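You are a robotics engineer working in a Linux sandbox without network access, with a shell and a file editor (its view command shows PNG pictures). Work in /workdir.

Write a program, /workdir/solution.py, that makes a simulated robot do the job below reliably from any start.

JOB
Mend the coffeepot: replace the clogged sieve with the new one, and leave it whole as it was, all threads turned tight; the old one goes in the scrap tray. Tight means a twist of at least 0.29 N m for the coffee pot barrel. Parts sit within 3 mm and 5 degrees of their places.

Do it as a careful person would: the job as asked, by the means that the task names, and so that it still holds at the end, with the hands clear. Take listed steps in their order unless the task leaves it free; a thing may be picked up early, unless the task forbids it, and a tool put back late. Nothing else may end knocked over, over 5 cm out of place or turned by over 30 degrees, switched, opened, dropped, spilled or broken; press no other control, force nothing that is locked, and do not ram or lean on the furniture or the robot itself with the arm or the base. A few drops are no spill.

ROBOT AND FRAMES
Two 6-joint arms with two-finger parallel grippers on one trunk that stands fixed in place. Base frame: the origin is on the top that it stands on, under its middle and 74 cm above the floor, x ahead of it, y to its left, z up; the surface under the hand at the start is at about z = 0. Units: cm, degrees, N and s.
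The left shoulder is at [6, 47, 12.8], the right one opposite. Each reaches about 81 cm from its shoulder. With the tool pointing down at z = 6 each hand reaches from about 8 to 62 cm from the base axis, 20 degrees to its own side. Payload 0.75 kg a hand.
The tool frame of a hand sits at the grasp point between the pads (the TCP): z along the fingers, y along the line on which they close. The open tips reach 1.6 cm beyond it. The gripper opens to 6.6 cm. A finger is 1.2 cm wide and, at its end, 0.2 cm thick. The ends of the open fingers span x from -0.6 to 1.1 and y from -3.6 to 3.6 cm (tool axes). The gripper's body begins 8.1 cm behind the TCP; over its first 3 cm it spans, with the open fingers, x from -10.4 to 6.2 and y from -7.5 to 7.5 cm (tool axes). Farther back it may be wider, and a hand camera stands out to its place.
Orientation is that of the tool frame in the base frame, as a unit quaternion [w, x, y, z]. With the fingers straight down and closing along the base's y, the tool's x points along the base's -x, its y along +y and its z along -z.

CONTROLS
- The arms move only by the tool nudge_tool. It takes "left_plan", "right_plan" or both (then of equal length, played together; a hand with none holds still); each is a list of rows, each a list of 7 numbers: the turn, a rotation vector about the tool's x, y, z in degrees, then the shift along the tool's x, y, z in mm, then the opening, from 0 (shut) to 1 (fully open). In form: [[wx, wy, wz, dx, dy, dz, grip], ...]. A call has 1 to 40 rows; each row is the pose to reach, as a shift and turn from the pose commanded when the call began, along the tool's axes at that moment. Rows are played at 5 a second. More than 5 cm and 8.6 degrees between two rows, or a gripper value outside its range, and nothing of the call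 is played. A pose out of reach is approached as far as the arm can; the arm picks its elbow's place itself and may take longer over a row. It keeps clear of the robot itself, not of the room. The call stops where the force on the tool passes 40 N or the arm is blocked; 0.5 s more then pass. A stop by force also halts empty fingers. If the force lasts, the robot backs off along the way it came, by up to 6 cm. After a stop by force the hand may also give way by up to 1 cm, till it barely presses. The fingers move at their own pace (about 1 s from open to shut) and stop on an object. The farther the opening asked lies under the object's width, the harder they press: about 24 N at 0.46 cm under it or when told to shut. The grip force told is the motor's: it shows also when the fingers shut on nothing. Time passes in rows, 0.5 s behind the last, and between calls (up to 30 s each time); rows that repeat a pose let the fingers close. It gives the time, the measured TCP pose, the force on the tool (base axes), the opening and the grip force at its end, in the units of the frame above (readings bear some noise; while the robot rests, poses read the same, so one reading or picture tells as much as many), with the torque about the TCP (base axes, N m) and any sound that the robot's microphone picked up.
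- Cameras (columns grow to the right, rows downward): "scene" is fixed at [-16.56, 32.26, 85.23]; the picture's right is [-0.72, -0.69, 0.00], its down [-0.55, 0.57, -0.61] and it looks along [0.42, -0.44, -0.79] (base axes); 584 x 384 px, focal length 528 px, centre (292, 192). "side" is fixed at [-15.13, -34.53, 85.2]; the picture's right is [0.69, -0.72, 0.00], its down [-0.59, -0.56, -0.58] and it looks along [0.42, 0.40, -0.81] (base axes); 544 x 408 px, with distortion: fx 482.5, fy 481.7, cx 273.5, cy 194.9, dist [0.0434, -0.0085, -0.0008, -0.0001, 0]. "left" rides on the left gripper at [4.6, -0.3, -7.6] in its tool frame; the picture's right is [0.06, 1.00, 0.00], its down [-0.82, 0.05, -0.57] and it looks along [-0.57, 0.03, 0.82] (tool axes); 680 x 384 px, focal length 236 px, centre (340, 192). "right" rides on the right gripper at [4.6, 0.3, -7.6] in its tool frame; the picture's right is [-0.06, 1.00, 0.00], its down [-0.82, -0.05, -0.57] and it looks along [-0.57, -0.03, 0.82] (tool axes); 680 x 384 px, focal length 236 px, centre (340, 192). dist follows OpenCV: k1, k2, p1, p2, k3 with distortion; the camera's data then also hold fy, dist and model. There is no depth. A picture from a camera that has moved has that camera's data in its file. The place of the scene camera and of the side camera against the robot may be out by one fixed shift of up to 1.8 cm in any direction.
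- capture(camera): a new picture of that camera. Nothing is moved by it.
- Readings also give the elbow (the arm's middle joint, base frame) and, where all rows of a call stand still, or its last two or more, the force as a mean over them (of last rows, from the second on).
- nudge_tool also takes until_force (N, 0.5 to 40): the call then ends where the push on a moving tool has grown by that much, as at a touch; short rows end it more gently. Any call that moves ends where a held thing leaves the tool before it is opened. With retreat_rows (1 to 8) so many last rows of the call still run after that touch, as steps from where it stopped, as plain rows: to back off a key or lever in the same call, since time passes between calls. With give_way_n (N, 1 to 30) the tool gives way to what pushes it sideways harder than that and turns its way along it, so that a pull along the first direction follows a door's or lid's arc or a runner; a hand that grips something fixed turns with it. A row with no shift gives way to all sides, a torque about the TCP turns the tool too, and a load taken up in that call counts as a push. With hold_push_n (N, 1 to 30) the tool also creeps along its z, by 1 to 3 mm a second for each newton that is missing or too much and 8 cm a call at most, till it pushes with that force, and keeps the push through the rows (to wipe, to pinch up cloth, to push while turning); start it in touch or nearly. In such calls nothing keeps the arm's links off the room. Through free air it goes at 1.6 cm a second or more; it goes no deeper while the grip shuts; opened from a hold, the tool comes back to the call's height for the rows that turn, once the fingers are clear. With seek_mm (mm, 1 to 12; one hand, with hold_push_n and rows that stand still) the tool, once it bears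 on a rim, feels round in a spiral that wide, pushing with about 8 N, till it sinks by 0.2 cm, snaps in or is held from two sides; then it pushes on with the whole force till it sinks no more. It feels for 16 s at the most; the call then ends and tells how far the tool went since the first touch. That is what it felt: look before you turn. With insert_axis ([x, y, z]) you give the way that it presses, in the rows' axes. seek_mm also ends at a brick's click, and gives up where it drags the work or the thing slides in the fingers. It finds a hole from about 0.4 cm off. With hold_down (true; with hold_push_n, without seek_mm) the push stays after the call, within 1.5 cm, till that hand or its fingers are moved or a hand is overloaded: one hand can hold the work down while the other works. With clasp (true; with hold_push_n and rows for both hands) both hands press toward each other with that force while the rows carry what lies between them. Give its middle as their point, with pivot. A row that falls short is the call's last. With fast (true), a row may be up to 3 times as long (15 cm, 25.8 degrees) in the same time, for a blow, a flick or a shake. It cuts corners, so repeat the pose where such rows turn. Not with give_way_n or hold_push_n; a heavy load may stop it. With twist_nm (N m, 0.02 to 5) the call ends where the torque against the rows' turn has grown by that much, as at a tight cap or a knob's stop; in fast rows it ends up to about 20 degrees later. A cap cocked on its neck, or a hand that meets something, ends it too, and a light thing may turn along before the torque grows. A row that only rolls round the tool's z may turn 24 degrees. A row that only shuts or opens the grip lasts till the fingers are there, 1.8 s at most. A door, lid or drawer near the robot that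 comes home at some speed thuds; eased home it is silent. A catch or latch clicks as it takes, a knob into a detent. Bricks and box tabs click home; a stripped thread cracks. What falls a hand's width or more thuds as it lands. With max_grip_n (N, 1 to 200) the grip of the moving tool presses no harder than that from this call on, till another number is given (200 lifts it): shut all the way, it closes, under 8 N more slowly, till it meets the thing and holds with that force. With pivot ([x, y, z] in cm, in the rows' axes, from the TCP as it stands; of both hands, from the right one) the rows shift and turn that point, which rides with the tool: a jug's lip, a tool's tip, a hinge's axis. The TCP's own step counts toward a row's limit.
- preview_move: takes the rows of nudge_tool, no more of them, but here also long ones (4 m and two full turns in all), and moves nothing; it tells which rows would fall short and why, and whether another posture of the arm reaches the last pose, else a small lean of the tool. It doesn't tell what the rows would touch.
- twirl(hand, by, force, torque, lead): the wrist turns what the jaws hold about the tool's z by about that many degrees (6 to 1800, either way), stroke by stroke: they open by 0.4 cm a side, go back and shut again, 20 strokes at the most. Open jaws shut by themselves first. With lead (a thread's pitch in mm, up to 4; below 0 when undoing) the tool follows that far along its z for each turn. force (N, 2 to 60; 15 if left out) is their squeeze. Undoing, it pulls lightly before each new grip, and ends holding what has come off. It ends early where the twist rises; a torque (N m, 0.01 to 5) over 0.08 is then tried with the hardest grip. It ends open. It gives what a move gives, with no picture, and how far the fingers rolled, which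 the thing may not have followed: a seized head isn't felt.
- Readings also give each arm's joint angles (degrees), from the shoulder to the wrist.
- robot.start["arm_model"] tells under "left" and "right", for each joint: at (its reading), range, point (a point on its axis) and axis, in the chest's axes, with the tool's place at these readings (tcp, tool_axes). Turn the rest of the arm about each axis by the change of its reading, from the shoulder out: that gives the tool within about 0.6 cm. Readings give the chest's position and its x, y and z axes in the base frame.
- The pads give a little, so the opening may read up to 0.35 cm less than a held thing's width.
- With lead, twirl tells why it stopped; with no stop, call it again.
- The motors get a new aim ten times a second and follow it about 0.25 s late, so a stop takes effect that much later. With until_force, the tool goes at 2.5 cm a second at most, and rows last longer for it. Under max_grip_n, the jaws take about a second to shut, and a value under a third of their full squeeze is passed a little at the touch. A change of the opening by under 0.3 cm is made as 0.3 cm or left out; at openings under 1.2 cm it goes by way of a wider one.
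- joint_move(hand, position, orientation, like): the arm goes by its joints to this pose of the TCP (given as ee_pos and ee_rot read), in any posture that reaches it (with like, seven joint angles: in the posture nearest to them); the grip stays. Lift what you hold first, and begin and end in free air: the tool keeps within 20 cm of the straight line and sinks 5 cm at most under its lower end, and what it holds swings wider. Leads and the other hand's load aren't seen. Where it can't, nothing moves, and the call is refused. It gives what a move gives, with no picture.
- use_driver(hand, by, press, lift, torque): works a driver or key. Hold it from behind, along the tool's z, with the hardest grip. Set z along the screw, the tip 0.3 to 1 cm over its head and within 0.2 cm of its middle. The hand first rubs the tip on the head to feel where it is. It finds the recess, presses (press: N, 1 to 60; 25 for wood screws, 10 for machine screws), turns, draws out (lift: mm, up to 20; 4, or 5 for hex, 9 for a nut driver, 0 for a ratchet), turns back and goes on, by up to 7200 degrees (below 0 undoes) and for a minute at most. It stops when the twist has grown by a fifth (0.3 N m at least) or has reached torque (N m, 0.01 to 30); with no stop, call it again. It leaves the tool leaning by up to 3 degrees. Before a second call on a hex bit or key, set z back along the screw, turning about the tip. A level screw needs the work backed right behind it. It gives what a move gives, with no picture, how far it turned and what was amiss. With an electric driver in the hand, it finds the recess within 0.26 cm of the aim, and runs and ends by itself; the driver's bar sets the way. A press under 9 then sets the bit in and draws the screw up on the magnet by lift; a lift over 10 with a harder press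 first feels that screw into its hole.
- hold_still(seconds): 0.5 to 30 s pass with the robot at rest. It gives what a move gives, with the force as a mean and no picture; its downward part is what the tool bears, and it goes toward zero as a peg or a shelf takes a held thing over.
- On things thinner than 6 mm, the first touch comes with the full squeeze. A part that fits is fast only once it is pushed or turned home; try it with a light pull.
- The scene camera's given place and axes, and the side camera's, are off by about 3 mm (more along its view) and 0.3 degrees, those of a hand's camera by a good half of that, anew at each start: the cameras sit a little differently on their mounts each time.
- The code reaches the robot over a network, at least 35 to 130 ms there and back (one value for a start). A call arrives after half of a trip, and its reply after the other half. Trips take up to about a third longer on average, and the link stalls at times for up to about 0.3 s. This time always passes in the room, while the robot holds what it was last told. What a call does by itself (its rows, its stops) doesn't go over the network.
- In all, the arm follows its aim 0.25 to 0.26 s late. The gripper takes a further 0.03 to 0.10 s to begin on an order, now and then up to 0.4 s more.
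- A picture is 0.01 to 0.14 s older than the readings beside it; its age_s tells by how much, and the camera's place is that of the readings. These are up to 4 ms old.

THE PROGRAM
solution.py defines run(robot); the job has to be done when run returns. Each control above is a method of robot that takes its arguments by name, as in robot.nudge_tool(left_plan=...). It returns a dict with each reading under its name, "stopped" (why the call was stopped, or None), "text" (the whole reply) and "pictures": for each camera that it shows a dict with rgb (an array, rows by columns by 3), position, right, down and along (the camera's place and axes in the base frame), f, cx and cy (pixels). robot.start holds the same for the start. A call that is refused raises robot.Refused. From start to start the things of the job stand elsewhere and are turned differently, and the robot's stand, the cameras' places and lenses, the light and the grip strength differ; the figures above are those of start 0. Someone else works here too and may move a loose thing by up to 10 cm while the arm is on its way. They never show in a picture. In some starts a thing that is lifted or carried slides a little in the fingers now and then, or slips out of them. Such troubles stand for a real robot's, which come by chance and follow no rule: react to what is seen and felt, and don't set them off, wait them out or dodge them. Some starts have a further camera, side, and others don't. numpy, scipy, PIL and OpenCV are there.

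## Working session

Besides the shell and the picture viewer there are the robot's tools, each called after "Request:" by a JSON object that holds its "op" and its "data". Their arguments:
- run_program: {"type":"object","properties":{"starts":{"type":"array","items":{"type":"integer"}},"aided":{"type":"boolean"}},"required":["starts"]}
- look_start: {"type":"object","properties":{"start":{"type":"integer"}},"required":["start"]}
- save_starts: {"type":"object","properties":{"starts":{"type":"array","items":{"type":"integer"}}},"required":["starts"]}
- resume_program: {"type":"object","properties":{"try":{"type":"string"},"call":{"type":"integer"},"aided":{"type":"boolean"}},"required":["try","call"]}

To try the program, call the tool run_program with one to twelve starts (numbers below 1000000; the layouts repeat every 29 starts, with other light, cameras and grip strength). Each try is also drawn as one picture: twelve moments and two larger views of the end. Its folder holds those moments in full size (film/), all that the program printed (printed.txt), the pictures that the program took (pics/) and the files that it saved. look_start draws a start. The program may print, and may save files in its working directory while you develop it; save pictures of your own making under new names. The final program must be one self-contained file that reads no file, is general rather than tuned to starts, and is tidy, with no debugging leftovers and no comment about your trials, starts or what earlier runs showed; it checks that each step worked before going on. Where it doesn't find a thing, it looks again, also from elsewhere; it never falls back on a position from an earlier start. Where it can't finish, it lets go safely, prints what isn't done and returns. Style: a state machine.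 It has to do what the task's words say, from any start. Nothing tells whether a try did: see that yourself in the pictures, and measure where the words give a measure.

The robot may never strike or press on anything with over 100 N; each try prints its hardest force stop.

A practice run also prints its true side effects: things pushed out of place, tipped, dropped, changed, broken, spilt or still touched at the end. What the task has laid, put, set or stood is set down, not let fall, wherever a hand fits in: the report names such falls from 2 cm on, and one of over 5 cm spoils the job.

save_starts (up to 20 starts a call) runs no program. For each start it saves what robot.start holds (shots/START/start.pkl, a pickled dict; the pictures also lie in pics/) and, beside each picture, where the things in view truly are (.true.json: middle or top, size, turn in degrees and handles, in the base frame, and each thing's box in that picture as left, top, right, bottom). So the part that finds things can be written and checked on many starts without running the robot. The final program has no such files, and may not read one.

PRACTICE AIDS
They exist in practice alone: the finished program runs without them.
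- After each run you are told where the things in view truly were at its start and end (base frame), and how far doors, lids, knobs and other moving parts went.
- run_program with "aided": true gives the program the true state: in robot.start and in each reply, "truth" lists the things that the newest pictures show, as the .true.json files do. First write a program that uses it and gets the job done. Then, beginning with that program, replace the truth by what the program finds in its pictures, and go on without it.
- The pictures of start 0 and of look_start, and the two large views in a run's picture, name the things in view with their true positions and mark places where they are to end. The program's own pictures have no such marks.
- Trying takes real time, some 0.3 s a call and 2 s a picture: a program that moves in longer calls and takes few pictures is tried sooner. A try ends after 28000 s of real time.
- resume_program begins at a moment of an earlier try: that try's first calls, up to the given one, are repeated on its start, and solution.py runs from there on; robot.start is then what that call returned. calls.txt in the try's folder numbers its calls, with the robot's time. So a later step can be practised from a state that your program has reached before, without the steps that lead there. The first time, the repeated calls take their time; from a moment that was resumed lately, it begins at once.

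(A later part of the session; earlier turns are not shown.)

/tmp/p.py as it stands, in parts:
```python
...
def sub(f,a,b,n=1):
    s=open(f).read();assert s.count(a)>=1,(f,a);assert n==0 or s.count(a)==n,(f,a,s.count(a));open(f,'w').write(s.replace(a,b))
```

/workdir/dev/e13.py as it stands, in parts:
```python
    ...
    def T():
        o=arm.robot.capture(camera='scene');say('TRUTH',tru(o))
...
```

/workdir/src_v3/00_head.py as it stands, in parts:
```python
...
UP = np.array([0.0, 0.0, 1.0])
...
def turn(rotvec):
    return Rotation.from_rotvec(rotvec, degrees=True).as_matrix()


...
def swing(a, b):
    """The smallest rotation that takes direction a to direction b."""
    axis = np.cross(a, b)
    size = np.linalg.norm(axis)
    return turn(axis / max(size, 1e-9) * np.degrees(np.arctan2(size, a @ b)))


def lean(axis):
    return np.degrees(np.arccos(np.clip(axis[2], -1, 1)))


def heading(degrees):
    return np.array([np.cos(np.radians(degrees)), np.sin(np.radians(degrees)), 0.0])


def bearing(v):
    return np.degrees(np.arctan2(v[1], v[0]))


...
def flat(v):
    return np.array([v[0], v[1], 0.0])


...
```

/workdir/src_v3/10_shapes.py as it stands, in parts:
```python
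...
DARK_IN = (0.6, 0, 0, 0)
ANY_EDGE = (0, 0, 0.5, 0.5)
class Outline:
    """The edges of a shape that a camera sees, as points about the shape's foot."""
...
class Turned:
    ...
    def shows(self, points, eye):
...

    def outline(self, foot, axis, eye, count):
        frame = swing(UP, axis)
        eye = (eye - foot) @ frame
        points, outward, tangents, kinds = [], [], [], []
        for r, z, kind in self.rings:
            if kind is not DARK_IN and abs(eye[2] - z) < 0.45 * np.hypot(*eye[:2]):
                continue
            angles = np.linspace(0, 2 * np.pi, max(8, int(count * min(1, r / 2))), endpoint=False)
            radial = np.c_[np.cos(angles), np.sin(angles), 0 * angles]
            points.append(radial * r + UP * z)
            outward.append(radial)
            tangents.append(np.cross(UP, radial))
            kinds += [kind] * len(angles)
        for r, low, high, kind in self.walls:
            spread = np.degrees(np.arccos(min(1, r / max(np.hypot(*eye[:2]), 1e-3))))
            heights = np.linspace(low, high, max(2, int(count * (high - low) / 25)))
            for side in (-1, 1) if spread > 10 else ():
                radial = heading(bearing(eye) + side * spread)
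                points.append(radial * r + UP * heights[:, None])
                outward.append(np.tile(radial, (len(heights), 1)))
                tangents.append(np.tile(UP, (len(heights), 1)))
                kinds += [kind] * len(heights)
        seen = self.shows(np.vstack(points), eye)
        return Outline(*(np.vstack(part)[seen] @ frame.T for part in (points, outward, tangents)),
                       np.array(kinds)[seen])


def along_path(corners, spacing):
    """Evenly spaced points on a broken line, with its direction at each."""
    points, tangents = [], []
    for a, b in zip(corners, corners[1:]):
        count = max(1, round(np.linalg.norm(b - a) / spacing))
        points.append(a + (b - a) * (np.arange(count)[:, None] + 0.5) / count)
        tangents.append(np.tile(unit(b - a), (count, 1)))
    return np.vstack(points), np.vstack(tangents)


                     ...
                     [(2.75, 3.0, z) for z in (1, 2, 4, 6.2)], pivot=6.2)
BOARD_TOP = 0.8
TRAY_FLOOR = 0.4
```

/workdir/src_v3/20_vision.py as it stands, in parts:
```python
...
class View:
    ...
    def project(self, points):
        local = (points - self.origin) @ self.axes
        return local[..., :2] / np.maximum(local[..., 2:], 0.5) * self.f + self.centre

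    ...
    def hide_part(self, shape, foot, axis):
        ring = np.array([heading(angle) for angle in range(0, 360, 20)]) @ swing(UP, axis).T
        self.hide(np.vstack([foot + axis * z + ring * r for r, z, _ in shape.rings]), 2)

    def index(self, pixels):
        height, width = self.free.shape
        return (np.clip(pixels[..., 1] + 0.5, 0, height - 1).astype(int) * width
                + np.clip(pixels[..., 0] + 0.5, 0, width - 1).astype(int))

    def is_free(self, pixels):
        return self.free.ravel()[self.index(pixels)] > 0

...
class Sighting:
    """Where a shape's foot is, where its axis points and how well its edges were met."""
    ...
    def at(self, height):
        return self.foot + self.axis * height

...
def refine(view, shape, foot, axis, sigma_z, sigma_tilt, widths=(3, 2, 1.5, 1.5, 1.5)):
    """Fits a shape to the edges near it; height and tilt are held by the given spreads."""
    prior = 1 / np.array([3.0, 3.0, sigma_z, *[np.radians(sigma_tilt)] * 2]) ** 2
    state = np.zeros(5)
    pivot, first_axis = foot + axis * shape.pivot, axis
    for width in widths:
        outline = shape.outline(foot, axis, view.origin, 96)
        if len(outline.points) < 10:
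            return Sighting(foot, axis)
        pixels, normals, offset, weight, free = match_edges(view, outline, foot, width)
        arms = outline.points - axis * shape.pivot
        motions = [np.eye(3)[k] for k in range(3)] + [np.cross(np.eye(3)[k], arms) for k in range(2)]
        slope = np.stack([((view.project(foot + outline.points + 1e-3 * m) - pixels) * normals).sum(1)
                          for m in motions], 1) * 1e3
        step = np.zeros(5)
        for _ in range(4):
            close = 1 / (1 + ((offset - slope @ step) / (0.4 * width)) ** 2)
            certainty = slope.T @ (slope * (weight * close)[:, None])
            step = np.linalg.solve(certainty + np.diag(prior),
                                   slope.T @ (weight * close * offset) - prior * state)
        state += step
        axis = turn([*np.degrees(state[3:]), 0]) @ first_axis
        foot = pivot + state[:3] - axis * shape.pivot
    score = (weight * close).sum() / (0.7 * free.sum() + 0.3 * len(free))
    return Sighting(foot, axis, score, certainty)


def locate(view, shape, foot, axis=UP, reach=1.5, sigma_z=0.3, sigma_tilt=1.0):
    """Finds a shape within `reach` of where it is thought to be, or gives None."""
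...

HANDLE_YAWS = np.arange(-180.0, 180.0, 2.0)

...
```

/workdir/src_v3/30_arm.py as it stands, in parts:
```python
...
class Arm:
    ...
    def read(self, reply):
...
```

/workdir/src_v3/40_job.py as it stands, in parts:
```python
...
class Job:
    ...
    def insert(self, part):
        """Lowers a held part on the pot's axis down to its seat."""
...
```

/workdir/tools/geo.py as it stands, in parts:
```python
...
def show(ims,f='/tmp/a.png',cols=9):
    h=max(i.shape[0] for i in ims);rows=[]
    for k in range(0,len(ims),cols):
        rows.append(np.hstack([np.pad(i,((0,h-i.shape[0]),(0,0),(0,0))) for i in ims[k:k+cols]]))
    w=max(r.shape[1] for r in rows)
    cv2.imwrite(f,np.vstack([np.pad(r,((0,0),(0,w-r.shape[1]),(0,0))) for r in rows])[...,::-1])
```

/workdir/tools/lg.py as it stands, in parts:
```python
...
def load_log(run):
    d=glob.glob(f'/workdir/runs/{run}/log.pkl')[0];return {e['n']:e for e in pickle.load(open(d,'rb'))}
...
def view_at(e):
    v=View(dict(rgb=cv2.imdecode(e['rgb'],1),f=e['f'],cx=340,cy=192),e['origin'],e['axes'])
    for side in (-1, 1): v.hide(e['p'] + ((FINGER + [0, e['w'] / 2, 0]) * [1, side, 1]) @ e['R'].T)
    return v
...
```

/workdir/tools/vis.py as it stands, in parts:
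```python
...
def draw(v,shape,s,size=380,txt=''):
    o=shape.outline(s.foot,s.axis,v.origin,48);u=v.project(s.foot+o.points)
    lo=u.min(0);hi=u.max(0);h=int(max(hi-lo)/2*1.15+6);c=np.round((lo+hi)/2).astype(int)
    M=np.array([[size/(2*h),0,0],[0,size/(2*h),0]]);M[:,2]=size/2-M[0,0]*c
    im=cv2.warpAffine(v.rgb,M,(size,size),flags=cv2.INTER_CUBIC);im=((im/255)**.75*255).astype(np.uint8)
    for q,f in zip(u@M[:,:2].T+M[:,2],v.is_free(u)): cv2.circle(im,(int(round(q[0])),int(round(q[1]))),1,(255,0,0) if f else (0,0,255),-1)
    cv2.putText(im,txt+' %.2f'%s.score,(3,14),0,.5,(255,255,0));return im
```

View /tmp/a.png

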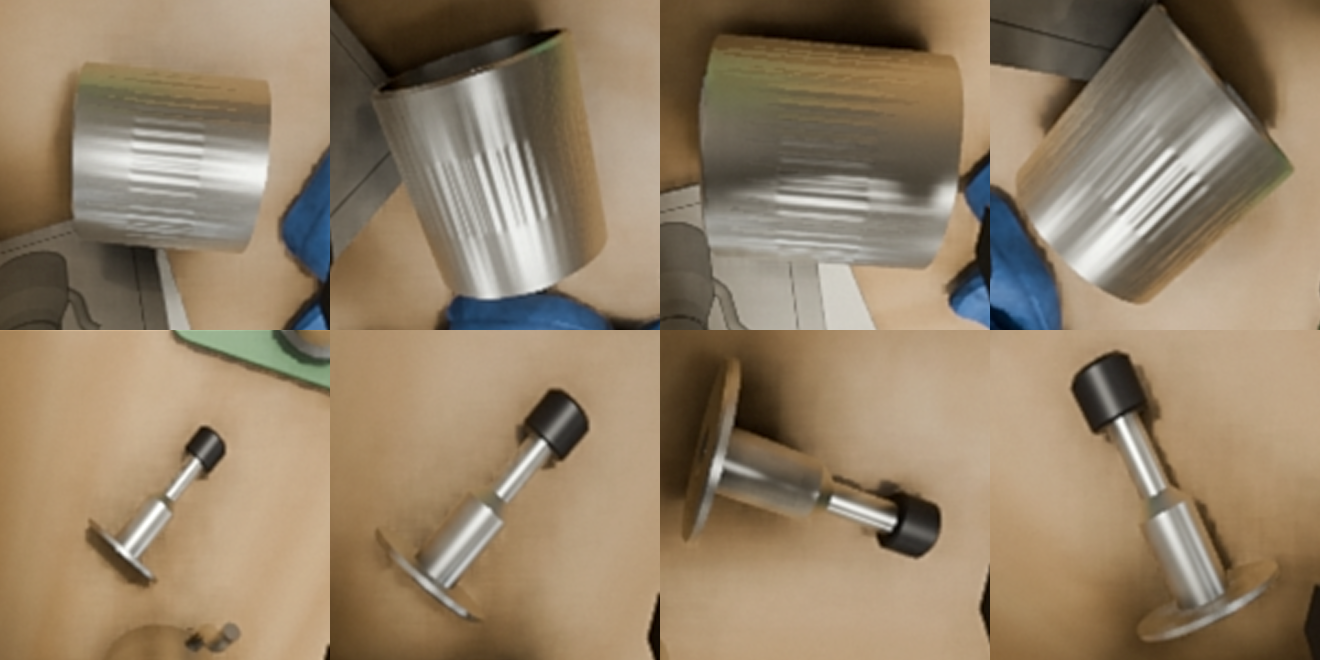

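```bash
cd /workdir && python3 - <<'E'
import sys; sys.path.insert(0,'/tmp')
from p import sub
f='src/10_shapes.py'
s=open(f).read()
a=s.index("    def outline(self, foot, axis, eye, count):\n        frame = swing(UP, axis)");b=s.index("def along_path")
s=s[:a]+'''    def rims(self, eye, count):
        for r, z, kind in self.rings:
            if kind is DARK_IN or abs(eye[2] - z) >= 0.45 * np.hypot(*eye[:2]):
                radial = circle(max(8, int(count * min(1, r / 2))))
                yield radial * r + UP * z, radial, np.cross(UP, radial), kind

    def sides(self, eye, count):
        for r, low, high, kind in self.walls:
            spread = np.degrees(np.arccos(min(1, r / max(np.hypot(*eye[:2]), 1e-3))))
            heights = np.linspace(low, high, max(2, int(count * (high - low) / 25)))[:, None]
            for side in (-1, 1) if spread > 10 else ():
                radial = heading(bearing(eye) + side * spread) + 0 * heights
                yield radial * r + UP * heights, radial, UP + 0 * heights, kind

    def outline(self, foot, axis, eye, count):
        frame = swing(UP, axis)
        eye = (eye - foot) @ frame
        edges = [*self.rims(eye, count), *self.sides(eye, count)]
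        points, outward, tangents = (np.vstack([np.empty((0, 3))] + [edge[k] for edge in edges]) for k in range(3))
        kinds = np.reshape([kind for on_edge, _, _, kind in edges for _ in on_edge], (-1, 4))
        seen = self.shows(points, eye)
        return Outline(*(part[seen] @ frame.T for part in (points, outward, tangents)), kinds[seen])


class Fallen(Turned):
    """A part made of cylinders that lies on its side: its axis leans by `tilt`, its pivot is at `level`."""

    def __init__(self, walls, pivot, tilt, level):
        super().__init__(walls=walls, pivot=pivot)
        self.tilt, self.level = tilt, level

    def rims(self, eye, count):
        for r, low, high, kind in self.walls:
            for z, way in ((low, -1), (high, 1)):
                radial = circle(max(8, int(count * r / 4)))
                radial = radial[(radial @ eye > r) != (way * (eye[2] - z) > 0)]
                yield radial * r + UP * z, radial * r + UP * way * (high - low) / 2, np.cross(UP, radial), kind


'''+s[b:]
s=s.replace("BOARD_TOP = 0.8","""FALLEN_BARREL = Fallen([(3.0, 0.0, 6.2, ANY_EDGE)], pivot=3.1, tilt=90, level=3.0)
FALLEN_TAMPER = Fallen([(2.6, 0.0, 0.3, ANY_EDGE), (0.85, 0.4, 3.2, ANY_EDGE), (0.4, 3.7, 6.2, ANY_EDGE),
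                        (0.95, 6.3, 7.9, DARK_IN)], pivot=4.0, tilt=102, level=1.75)
BOARD_TOP = 0.8""")
open(f,'w').write(s)
sub('src/00_head.py',"def bearing(v):",'''def circle(count):
    angles = np.linspace(0, 2 * np.pi, count, endpoint=False)
    return np.c_[np.cos(angles), np.sin(angles), 0 * angles]


def bearing(v):''')
f='src/20_vision.py'
sub(f,"np.array([heading(angle) for angle in range(0, 360, 20)]) @ swing","circle(18) @ swing")
sub(f,"    pivot, first_axis = foot + axis * shape.pivot, axis\n","    pivot, first_axis, hinges = foot + axis * shape.pivot, axis, swing(UP, axis).T[:2]\n")
sub(f,"motions = [np.eye(3)[k] for k in range(3)] + [np.cross(np.eye(3)[k], arms) for k in range(2)]","motions = [*np.eye(3), *(np.cross(hinge, arms) for hinge in hinges)]")
sub(f,"turn([*np.degrees(state[3:]), 0]) @ first_axis","turn(np.degrees(state[3:]) @ hinges) @ first_axis")
sub(f,"HANDLE_YAWS = np",'''def locate_fallen(view, shape, spot, reach):
    """Locates a part that lies on the table near a spot, whichever way it points."""
    axes = [turn([0, 0, yaw]) @ turn([0, shape.tilt, 0]) @ UP for yaw in range(0, 360, 12)]
    guesses = [Sighting(flat(spot) + UP * (shape.level + 0.3) - axis * shape.pivot, axis) for axis in axes]
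    found = [locate(view, shape, guess.foot, guess.axis, reach, 0.4, 6) for guess in guesses]
    return max(filter(None, found), key=lambda seen: seen.score, default=None)


HANDLE_YAWS = np''')
E
cat > tools/t9.py <<'E'
from lg import *
ims=[]
for run,ns in (('045_start33',[293,296,299,302,305,308,346,349,352,355,358]),('038_start27',[381,384]),('041_start33',[303,306,309,312]),('042_start33',[354,360])):
  L=load_log(run)
  for n in ns:
    e=L[n];v=view_at(e)
    for name,shape in(('barrel',FALLEN_BARREL),('tamper',FALLEN_TAMPER)):
        t=[t for t in e['truth'] if name in t['name'] and t['tilt']>50]
        if not t: continue
        c=np.array(t[0]['centre'])
        if not v.is_free(v.project(c)[None])[0]: continue
        t0=time.time();s=locate_fallen(v,shape,c,2.5)
        print(run,n,name,s and (s.at(shape.pivot)-c,round(bearing(s.axis)),round(lean(s.axis)),round(s.score,2)),'%.1fs'%(time.time()-t0))
        if s: ims.append(draw(v,shape,s,220,str(n)))
show(ims,cols=6)
E
./py tools/t9.py
```

```text
045_start33 293 barrel (array([ 0.39,  0.  , -0.13]), -114, 89, np.float64(0.56)) 1.1s
045_start33 296 barrel (array([ 0.35,  0.05, -0.27]), 66, 90, np.float64(0.59)) 1.3s
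045_start33 299 barrel (array([ 0.32,  0.14, -0.27]), -114, 88, np.float64(0.71)) 1.6s
045_start33 302 barrel (array([ 0.29, -0.02, -0.35]), -114, 89, np.float64(0.61)) 1.4s
045_start33 305 barrel (array([ 0.3 ,  0.02, -0.28]), 66, 89, np.float64(0.53)) 1.4s
045_start33 308 barrel (array([ 0.29,  0.15, -0.29]), -113, 89, np.float64(0.76)) 1.4s
045_start33 346 tamper (array([ 0.5 , -0.17, -0.62]), 70, 104, np.float64(0.52)) 1.6s
045_start33 349 tamper (array([0.44, 0.19, 0.01]), 70, 100, np.float64(0.35)) 2.8s
045_start33 352 tamper (array([ 0.85,  0.1 , -1.27]), 73, 98, np.float64(0.43)) 2.7s
045_start33 355 tamper (array([0.52, 0.18, 0.2 ]), 71, 104, np.float64(0.42)) 3.6s
045_start33 358 tamper (array([ 0.39, -0.07, -0.2 ]), 70, 103, np.float64(0.43)) 3.7s
038_start27 381 barrel (array([ 0.28,  0.75, -0.84]), -147, 100, np.float64(0.46)) 1.4s
038_start27 384 barrel (array([ 0.15,  0.83, -0.83]), -147, 100, np.float64(0.5)) 1.3s
041_start33 303 barrel (array([ 0.35, -0.06, -0.25]), -124, 90, np.float64(0.59)) 1.8s
041_start33 306 barrel (array([ 0.43, -0.03, -0.32]), 56, 89, np.float64(0.64)) 1.4s
041_start33 309 barrel (array([ 0.38, -0.05, -0.32]), 56, 90, np.float64(0.58)) 1.1s
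041_start33 312 barrel (array([ 0.48, -0.03, -0.26]), -124, 90, np.float64(0.58)) 0.9s
042_start33 354 barrel (array([ 0.41,  0.13, -0.27]), -99, 90, np.float64(0.46)) 0.9s
042_start33 360 barrel (array([ 1.04,  0.16, -0.93]), 84, 94, np.float64(0.6)) 1.1s
042_start33 360 tamper (array([-1.32, -3.06, -1.02]), 7, 99, np.float64(0.28)) 1.8s
```

View /tmp/a.png

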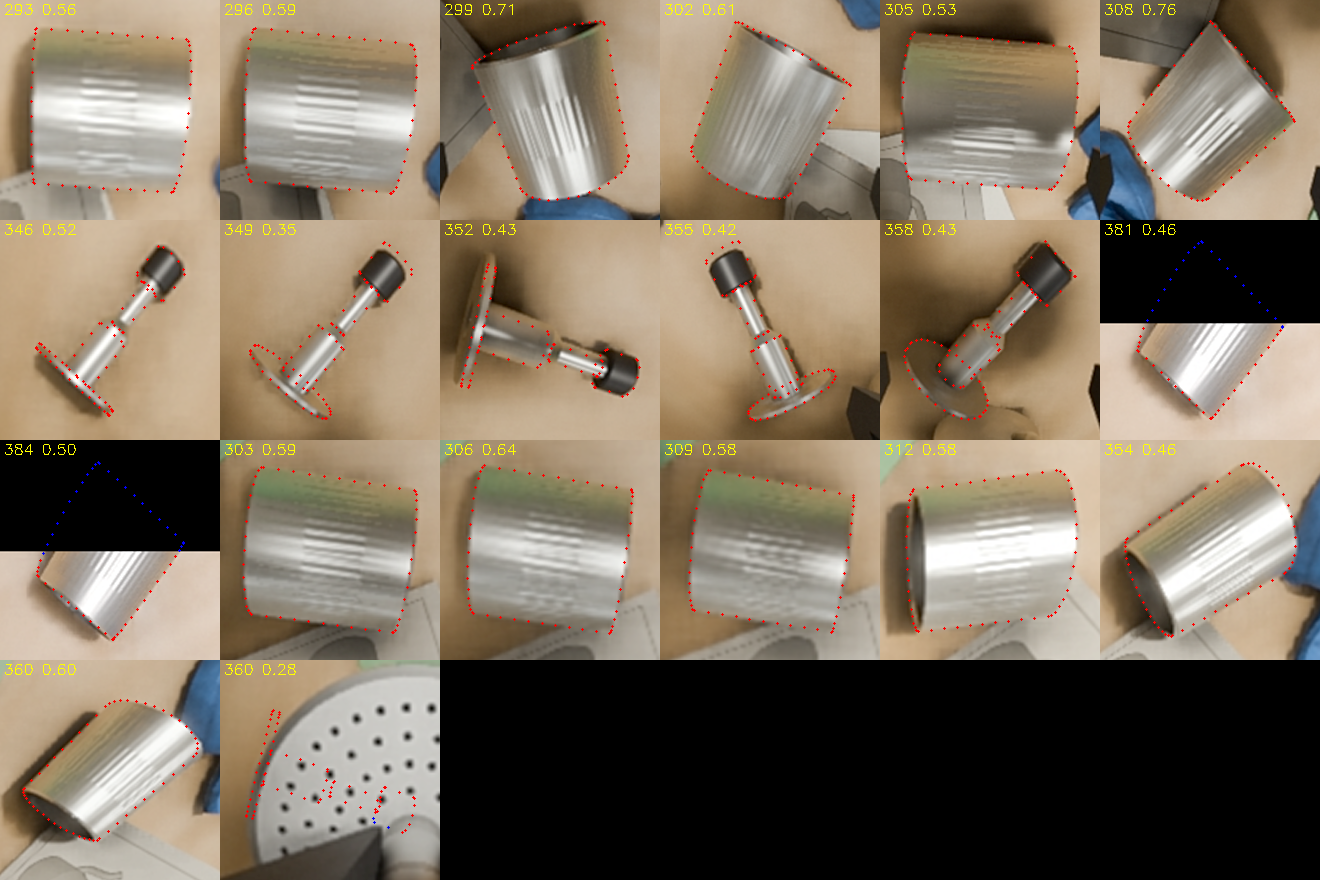

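```bash
cd /workdir; ls; wc -l src/*.py; cat src/00_head.py; cat src/10_shapes.py
```

```text
__pycache__
all.txt
dev
mk
o
pics
py
rs
runs
shots
sm
solution.py
src
src_v1
src_v2
src_v3
start0
tools
   75 src/00_head.py
  161 src/10_shapes.py
  235 src/20_vision.py
  259 src/30_arm.py
  698 src/40_job.py
 1428 total
from enum import Enum, auto

import cv2
import numpy as np
from scipy.optimize import least_squares
from scipy.spatial.transform import Rotation

UP = np.array([0.0, 0.0, 1.0])
DOWN = np.diag([-1.0, 1.0, -1.0])


# ---------------------------------------------------------------- geometry

def unit(v):
    return v / np.linalg.norm(v, axis=-1, keepdims=True)


def turn(rotvec):
    return Rotation.from_rotvec(rotvec, degrees=True).as_matrix()


def rotvec(matrix):
    return Rotation.from_matrix(matrix).as_rotvec(degrees=True)


def from_quat(q):
    return Rotation.from_quat([q[1], q[2], q[3], q[0]]).as_matrix()


def swing(a, b):
    """The smallest rotation that takes direction a to direction b."""
    axis = np.cross(a, b)
    size = np.linalg.norm(axis)
    return turn(axis / max(size, 1e-9) * np.degrees(np.arctan2(size, a @ b)))


def lean(axis):
    return np.degrees(np.arccos(np.clip(axis[2], -1, 1)))


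def heading(degrees):
    return np.array([np.cos(np.radians(degrees)), np.sin(np.radians(degrees)), 0.0])


def circle(count):
    angles = np.linspace(0, 2 * np.pi, count, endpoint=False)
    return np.c_[np.cos(angles), np.sin(angles), 0 * angles]


def bearing(v):
    return np.degrees(np.arctan2(v[1], v[0]))


def wrap(degrees):
    return (degrees + 180) % 360 - 180


def flat(v):
    return np.array([v[0], v[1], 0.0])


def gap(a, b):
    return np.hypot(a[0] - b[0], a[1] - b[1])


def crossing(lines):
    """The point nearest to some lines, each given by two points."""
    across = [np.eye(3) - np.outer(unit(b - a), unit(b - a)) for a, b in lines]
    return np.linalg.solve(sum(across), sum(matrix @ a for matrix, (a, _) in zip(across, lines)))


def tool_axes(yaw, pitch=0.0):
    """Fingers down, camera looking toward `yaw`, fingers raised that way by `pitch`."""
    return turn([0, 0, yaw]) @ turn([0, -pitch, 0]) @ DOWN


# ---------------------------------------------------------------- the parts

# Kinds of edge, going outward: weights on the step in brightness, in greyness and on their sizes.
# Level metal mirrors the grey ceiling, upright metal the wooden table; knobs are black.
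GREY_IN = (0, -1, 0.25, 0)
GREY_OUT = (0, 1, 0.25, 0)
DARK_IN = (0.6, 0, 0, 0)
ANY_EDGE = (0, 0, 0.5, 0.5)


class Outline:
    """The edges of a shape that a camera sees, as points about the shape's foot."""

    def __init__(self, points, outward, tangents, kinds):
        self.points, self.outward, self.tangents = points, outward, tangents
        self.kinds = np.array(kinds, np.float32)

    def normals(self, view, foot):
        pixels = view.project(foot + self.points)
        along = unit(view.project(foot + self.points + 0.01 * self.tangents) - pixels + 1e-9)
        normals = along[:, ::-1] * [1, -1]
        out = view.project(foot + self.points + 0.01 * self.outward) - pixels
        return pixels, normals * np.sign((normals * out).sum(1))[:, None]


class Turned:
    """A round part, heights from its foot: edge rings, upright walls, and what blocks the view."""

    def __init__(self, rings=(), walls=(), solids=(), pivot=0.0):
        self.rings, self.walls, self.solids = list(rings), list(walls), list(solids)
        self.pivot = pivot

    def topped(self, other, z):
        return Turned(self.rings + [(r, h + z, kind) for r, h, kind in other.rings],
                      self.walls + [(r, a + z, b + z, kind) for r, a, b, kind in other.walls],
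                      self.solids + [(a, b, h + z) for a, b, h in other.solids], other.pivot + z)

    def within(self, other, z):
        """This shape as it shows when its foot is at height z inside another."""
        return Turned(self.rings, self.walls, self.solids + [(a, b, h - z) for a, b, h in other.solids], self.pivot)

    def shows(self, points, eye):
        seen = np.ones(len(points), bool)
        radius = np.hypot(points[:, 0], points[:, 1])
        for inner, outer, z in self.solids:
            share = (z - points[:, 2]) / (eye[2] - points[:, 2])
            passing = np.linalg.norm((points + (eye - points) * share[:, None])[:, :2], axis=1)
            clear = np.where(radius < inner + 0.01, passing < inner - 0.05, passing > outer + 0.05)
            seen &= clear | (share < 0.004) | (share > 1)
        return seen

    def rims(self, eye, count):
        for r, z, kind in self.rings:
            if kind is DARK_IN or abs(eye[2] - z) >= 0.45 * np.hypot(*eye[:2]):
                radial = circle(max(8, int(count * min(1, r / 2))))
                yield radial * r + UP * z, radial, np.cross(UP, radial), kind

    def sides(self, eye, count):
        for r, low, high, kind in self.walls:
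            spread = np.degrees(np.arccos(min(1, r / max(np.hypot(*eye[:2]), 1e-3))))
            heights = np.linspace(low, high, max(2, int(count * (high - low) / 25)))[:, None]
            for side in (-1, 1) if spread > 10 else ():
                radial = heading(bearing(eye) + side * spread) + 0 * heights
                yield radial * r + UP * heights, radial, UP + 0 * heights, kind

    def outline(self, foot, axis, eye, count):
        frame = swing(UP, axis)
        eye = (eye - foot) @ frame
        edges = [*self.rims(eye, count), *self.sides(eye, count)]
        points, outward, tangents = (np.vstack([np.empty((0, 3))] + [edge[k] for edge in edges]) for k in range(3))
        kinds = np.reshape([kind for on_edge, _, _, kind in edges for _ in on_edge], (-1, 4))
        seen = self.shows(points, eye)
        return Outline(*(part[seen] @ frame.T for part in (points, outward, tangents)), kinds[seen])


class Fallen(Turned):
    """A part made of cylinders that lies on its side: its axis leans by `tilt`, its pivot is at `level`."""

    def __init__(self, walls, pivot, tilt, level):
        super().__init__(walls=walls, pivot=pivot)
        self.tilt, self.level = tilt, level

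    def rims(self, eye, count):
        for r, low, high, kind in self.walls:
            for z, way in ((low, -1), (high, 1)):
                radial = circle(max(8, int(count * r / 4)))
                radial = radial[(radial @ eye > r) != (way * (eye[2] - z) > 0)]
                yield radial * r + UP * z, radial * r + UP * way * (high - low) / 2, np.cross(UP, radial), kind


def along_path(corners, spacing):
    """Evenly spaced points on a broken line, with its direction at each."""
    points, tangents = [], []
    for a, b in zip(corners, corners[1:]):
        count = max(1, round(np.linalg.norm(b - a) / spacing))
        points.append(a + (b - a) * (np.arange(count)[:, None] + 0.5) / count)
        tangents.append(np.tile(unit(b - a), (count, 1)))
    return np.vstack(points), np.vstack(tangents)


class Fingertips:
    """The dark ends of both fingers in the tool frame."""

    EDGE = np.array([[-0.58, 0.0, -1.1], [-0.12, 0.0, 1.55], [0.87, 0.0, 1.55], [1.37, 1.31, -1.1]])
    pivot = 0.0

    def __init__(self, width):
        self.edges = [(self.EDGE + [0, width / 2, 0]) * [1, side, 1] for side in (-1, 1)]

    def outline(self, foot, axis, eye, count):
        points, tangents, outward = [], [], []
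        for edge in self.edges:
            on_edge, directions = along_path(edge, 8 / count)
            across = np.cross(directions, unit(on_edge - eye))
            points.append(on_edge)
            tangents.append(directions)
            outward.append(across * np.sign(((on_edge - edge.mean(0)) * across).sum(1))[:, None])
        points = np.vstack(points)
        return Outline(points, np.vstack(outward), np.vstack(tangents), [DARK_IN] * len(points))


class Handle:
    """The pot's black handle, a bent tube, when it points toward `yaw`."""

    PATH = np.array([[4.6, 0, 6.1], [6.3, 0, 6.55], [7.2, 0, 6.2], [7.7, 0, 5.3], [7.7, 0, 2.3]])
    RADIUS = 0.62
    BODY = Turned(solids=[(-1, 4.3, z) for z in (2, 4, 6)] + [(-1, 3.3, z) for z in (8, 10, 12, 14)])
    pivot = 0.0

    def __init__(self, yaw):
        self.path = self.PATH @ turn([0, 0, yaw]).T

    def outline(self, foot, axis, eye, count):
        middle, tangents = (np.tile(part, (2, 1)) for part in along_path(self.path, 8 / count))
        outward = unit(np.cross(tangents, foot + middle - eye))
        outward[:len(middle) // 2] *= -1
        points = middle + outward * self.RADIUS
        seen = self.BODY.shows(points, eye - foot)
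        return Outline(points, outward, tangents, np.outer(seen, DARK_IN))


LID = Turned(rings=[(3.1, 0.82, GREY_IN), (2.75, 0.99, GREY_OUT), (2.0, 2.78, GREY_IN), (1.0, 4.17, DARK_IN)],
             walls=[(0.97, 2.95, 4.0, DARK_IN)] * 2,
             solids=[(-1, 3.1, 0.82), (-1, 2.4, 1.9), (-1, 2.0, 2.78), (-1, 1.0, 3.5), (-1, 1.0, 4.17)], pivot=2.0)
BARREL = Turned(rings=[(3.0, 6.2, GREY_IN), (2.75, 6.2, DARK_IN)], walls=[(3.0, 1.5, 5.8, ANY_EDGE)],
                solids=[(2.75, 3.0, z) for z in (2, 4, 6.2)], pivot=6.2)
JUG = Turned(rings=[(3.42, 9.5, GREY_IN), (3.17, 9.5, DARK_IN)], solids=[(3.17, 3.42, 9.5)], pivot=9.5)
TAMPER = Turned(rings=[(2.6, 0.3, GREY_IN), (0.95, 7.75, DARK_IN)],
                solids=[(-1, 0.95, z) for z in (1, 2, 3, 4, 5, 6, 7, 7.75)], pivot=3.0)
SIEVE = Turned(rings=[(2.91, 0.3, GREY_IN), (0.5, 3.1, ANY_EDGE)], walls=[(0.5, 0.6, 2.9, ANY_EDGE)],
               solids=[(-1, 0.5, z) for z in (1, 2, 3.1)], pivot=0.3)
CLOGGED_SIEVE = Turned([(r, z, ANY_EDGE) for r, z, _ in SIEVE.rings], SIEVE.walls, SIEVE.solids, SIEVE.pivot)
LONE_BARREL = Turned(BARREL.rings + [(3.0, 0.0, ANY_EDGE), (2.75, 0.0, ANY_EDGE)], [(3.0, 0.3, 5.5, ANY_EDGE)],
                     [(2.75, 3.0, z) for z in (1, 2, 4, 6.2)], pivot=6.2)
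FALLEN_BARREL = Fallen([(3.0, 0.0, 6.2, ANY_EDGE)], pivot=3.1, tilt=90, level=3.0)
FALLEN_TAMPER = Fallen([(2.6, 0.0, 0.3, ANY_EDGE), (0.85, 0.4, 3.2, ANY_EDGE), (0.4, 3.7, 6.2, ANY_EDGE),
                        (0.95, 6.3, 7.9, DARK_IN)], pivot=4.0, tilt=102, level=1.75)
BOARD_TOP = 0.8
TRAY_FLOOR = 0.4
```

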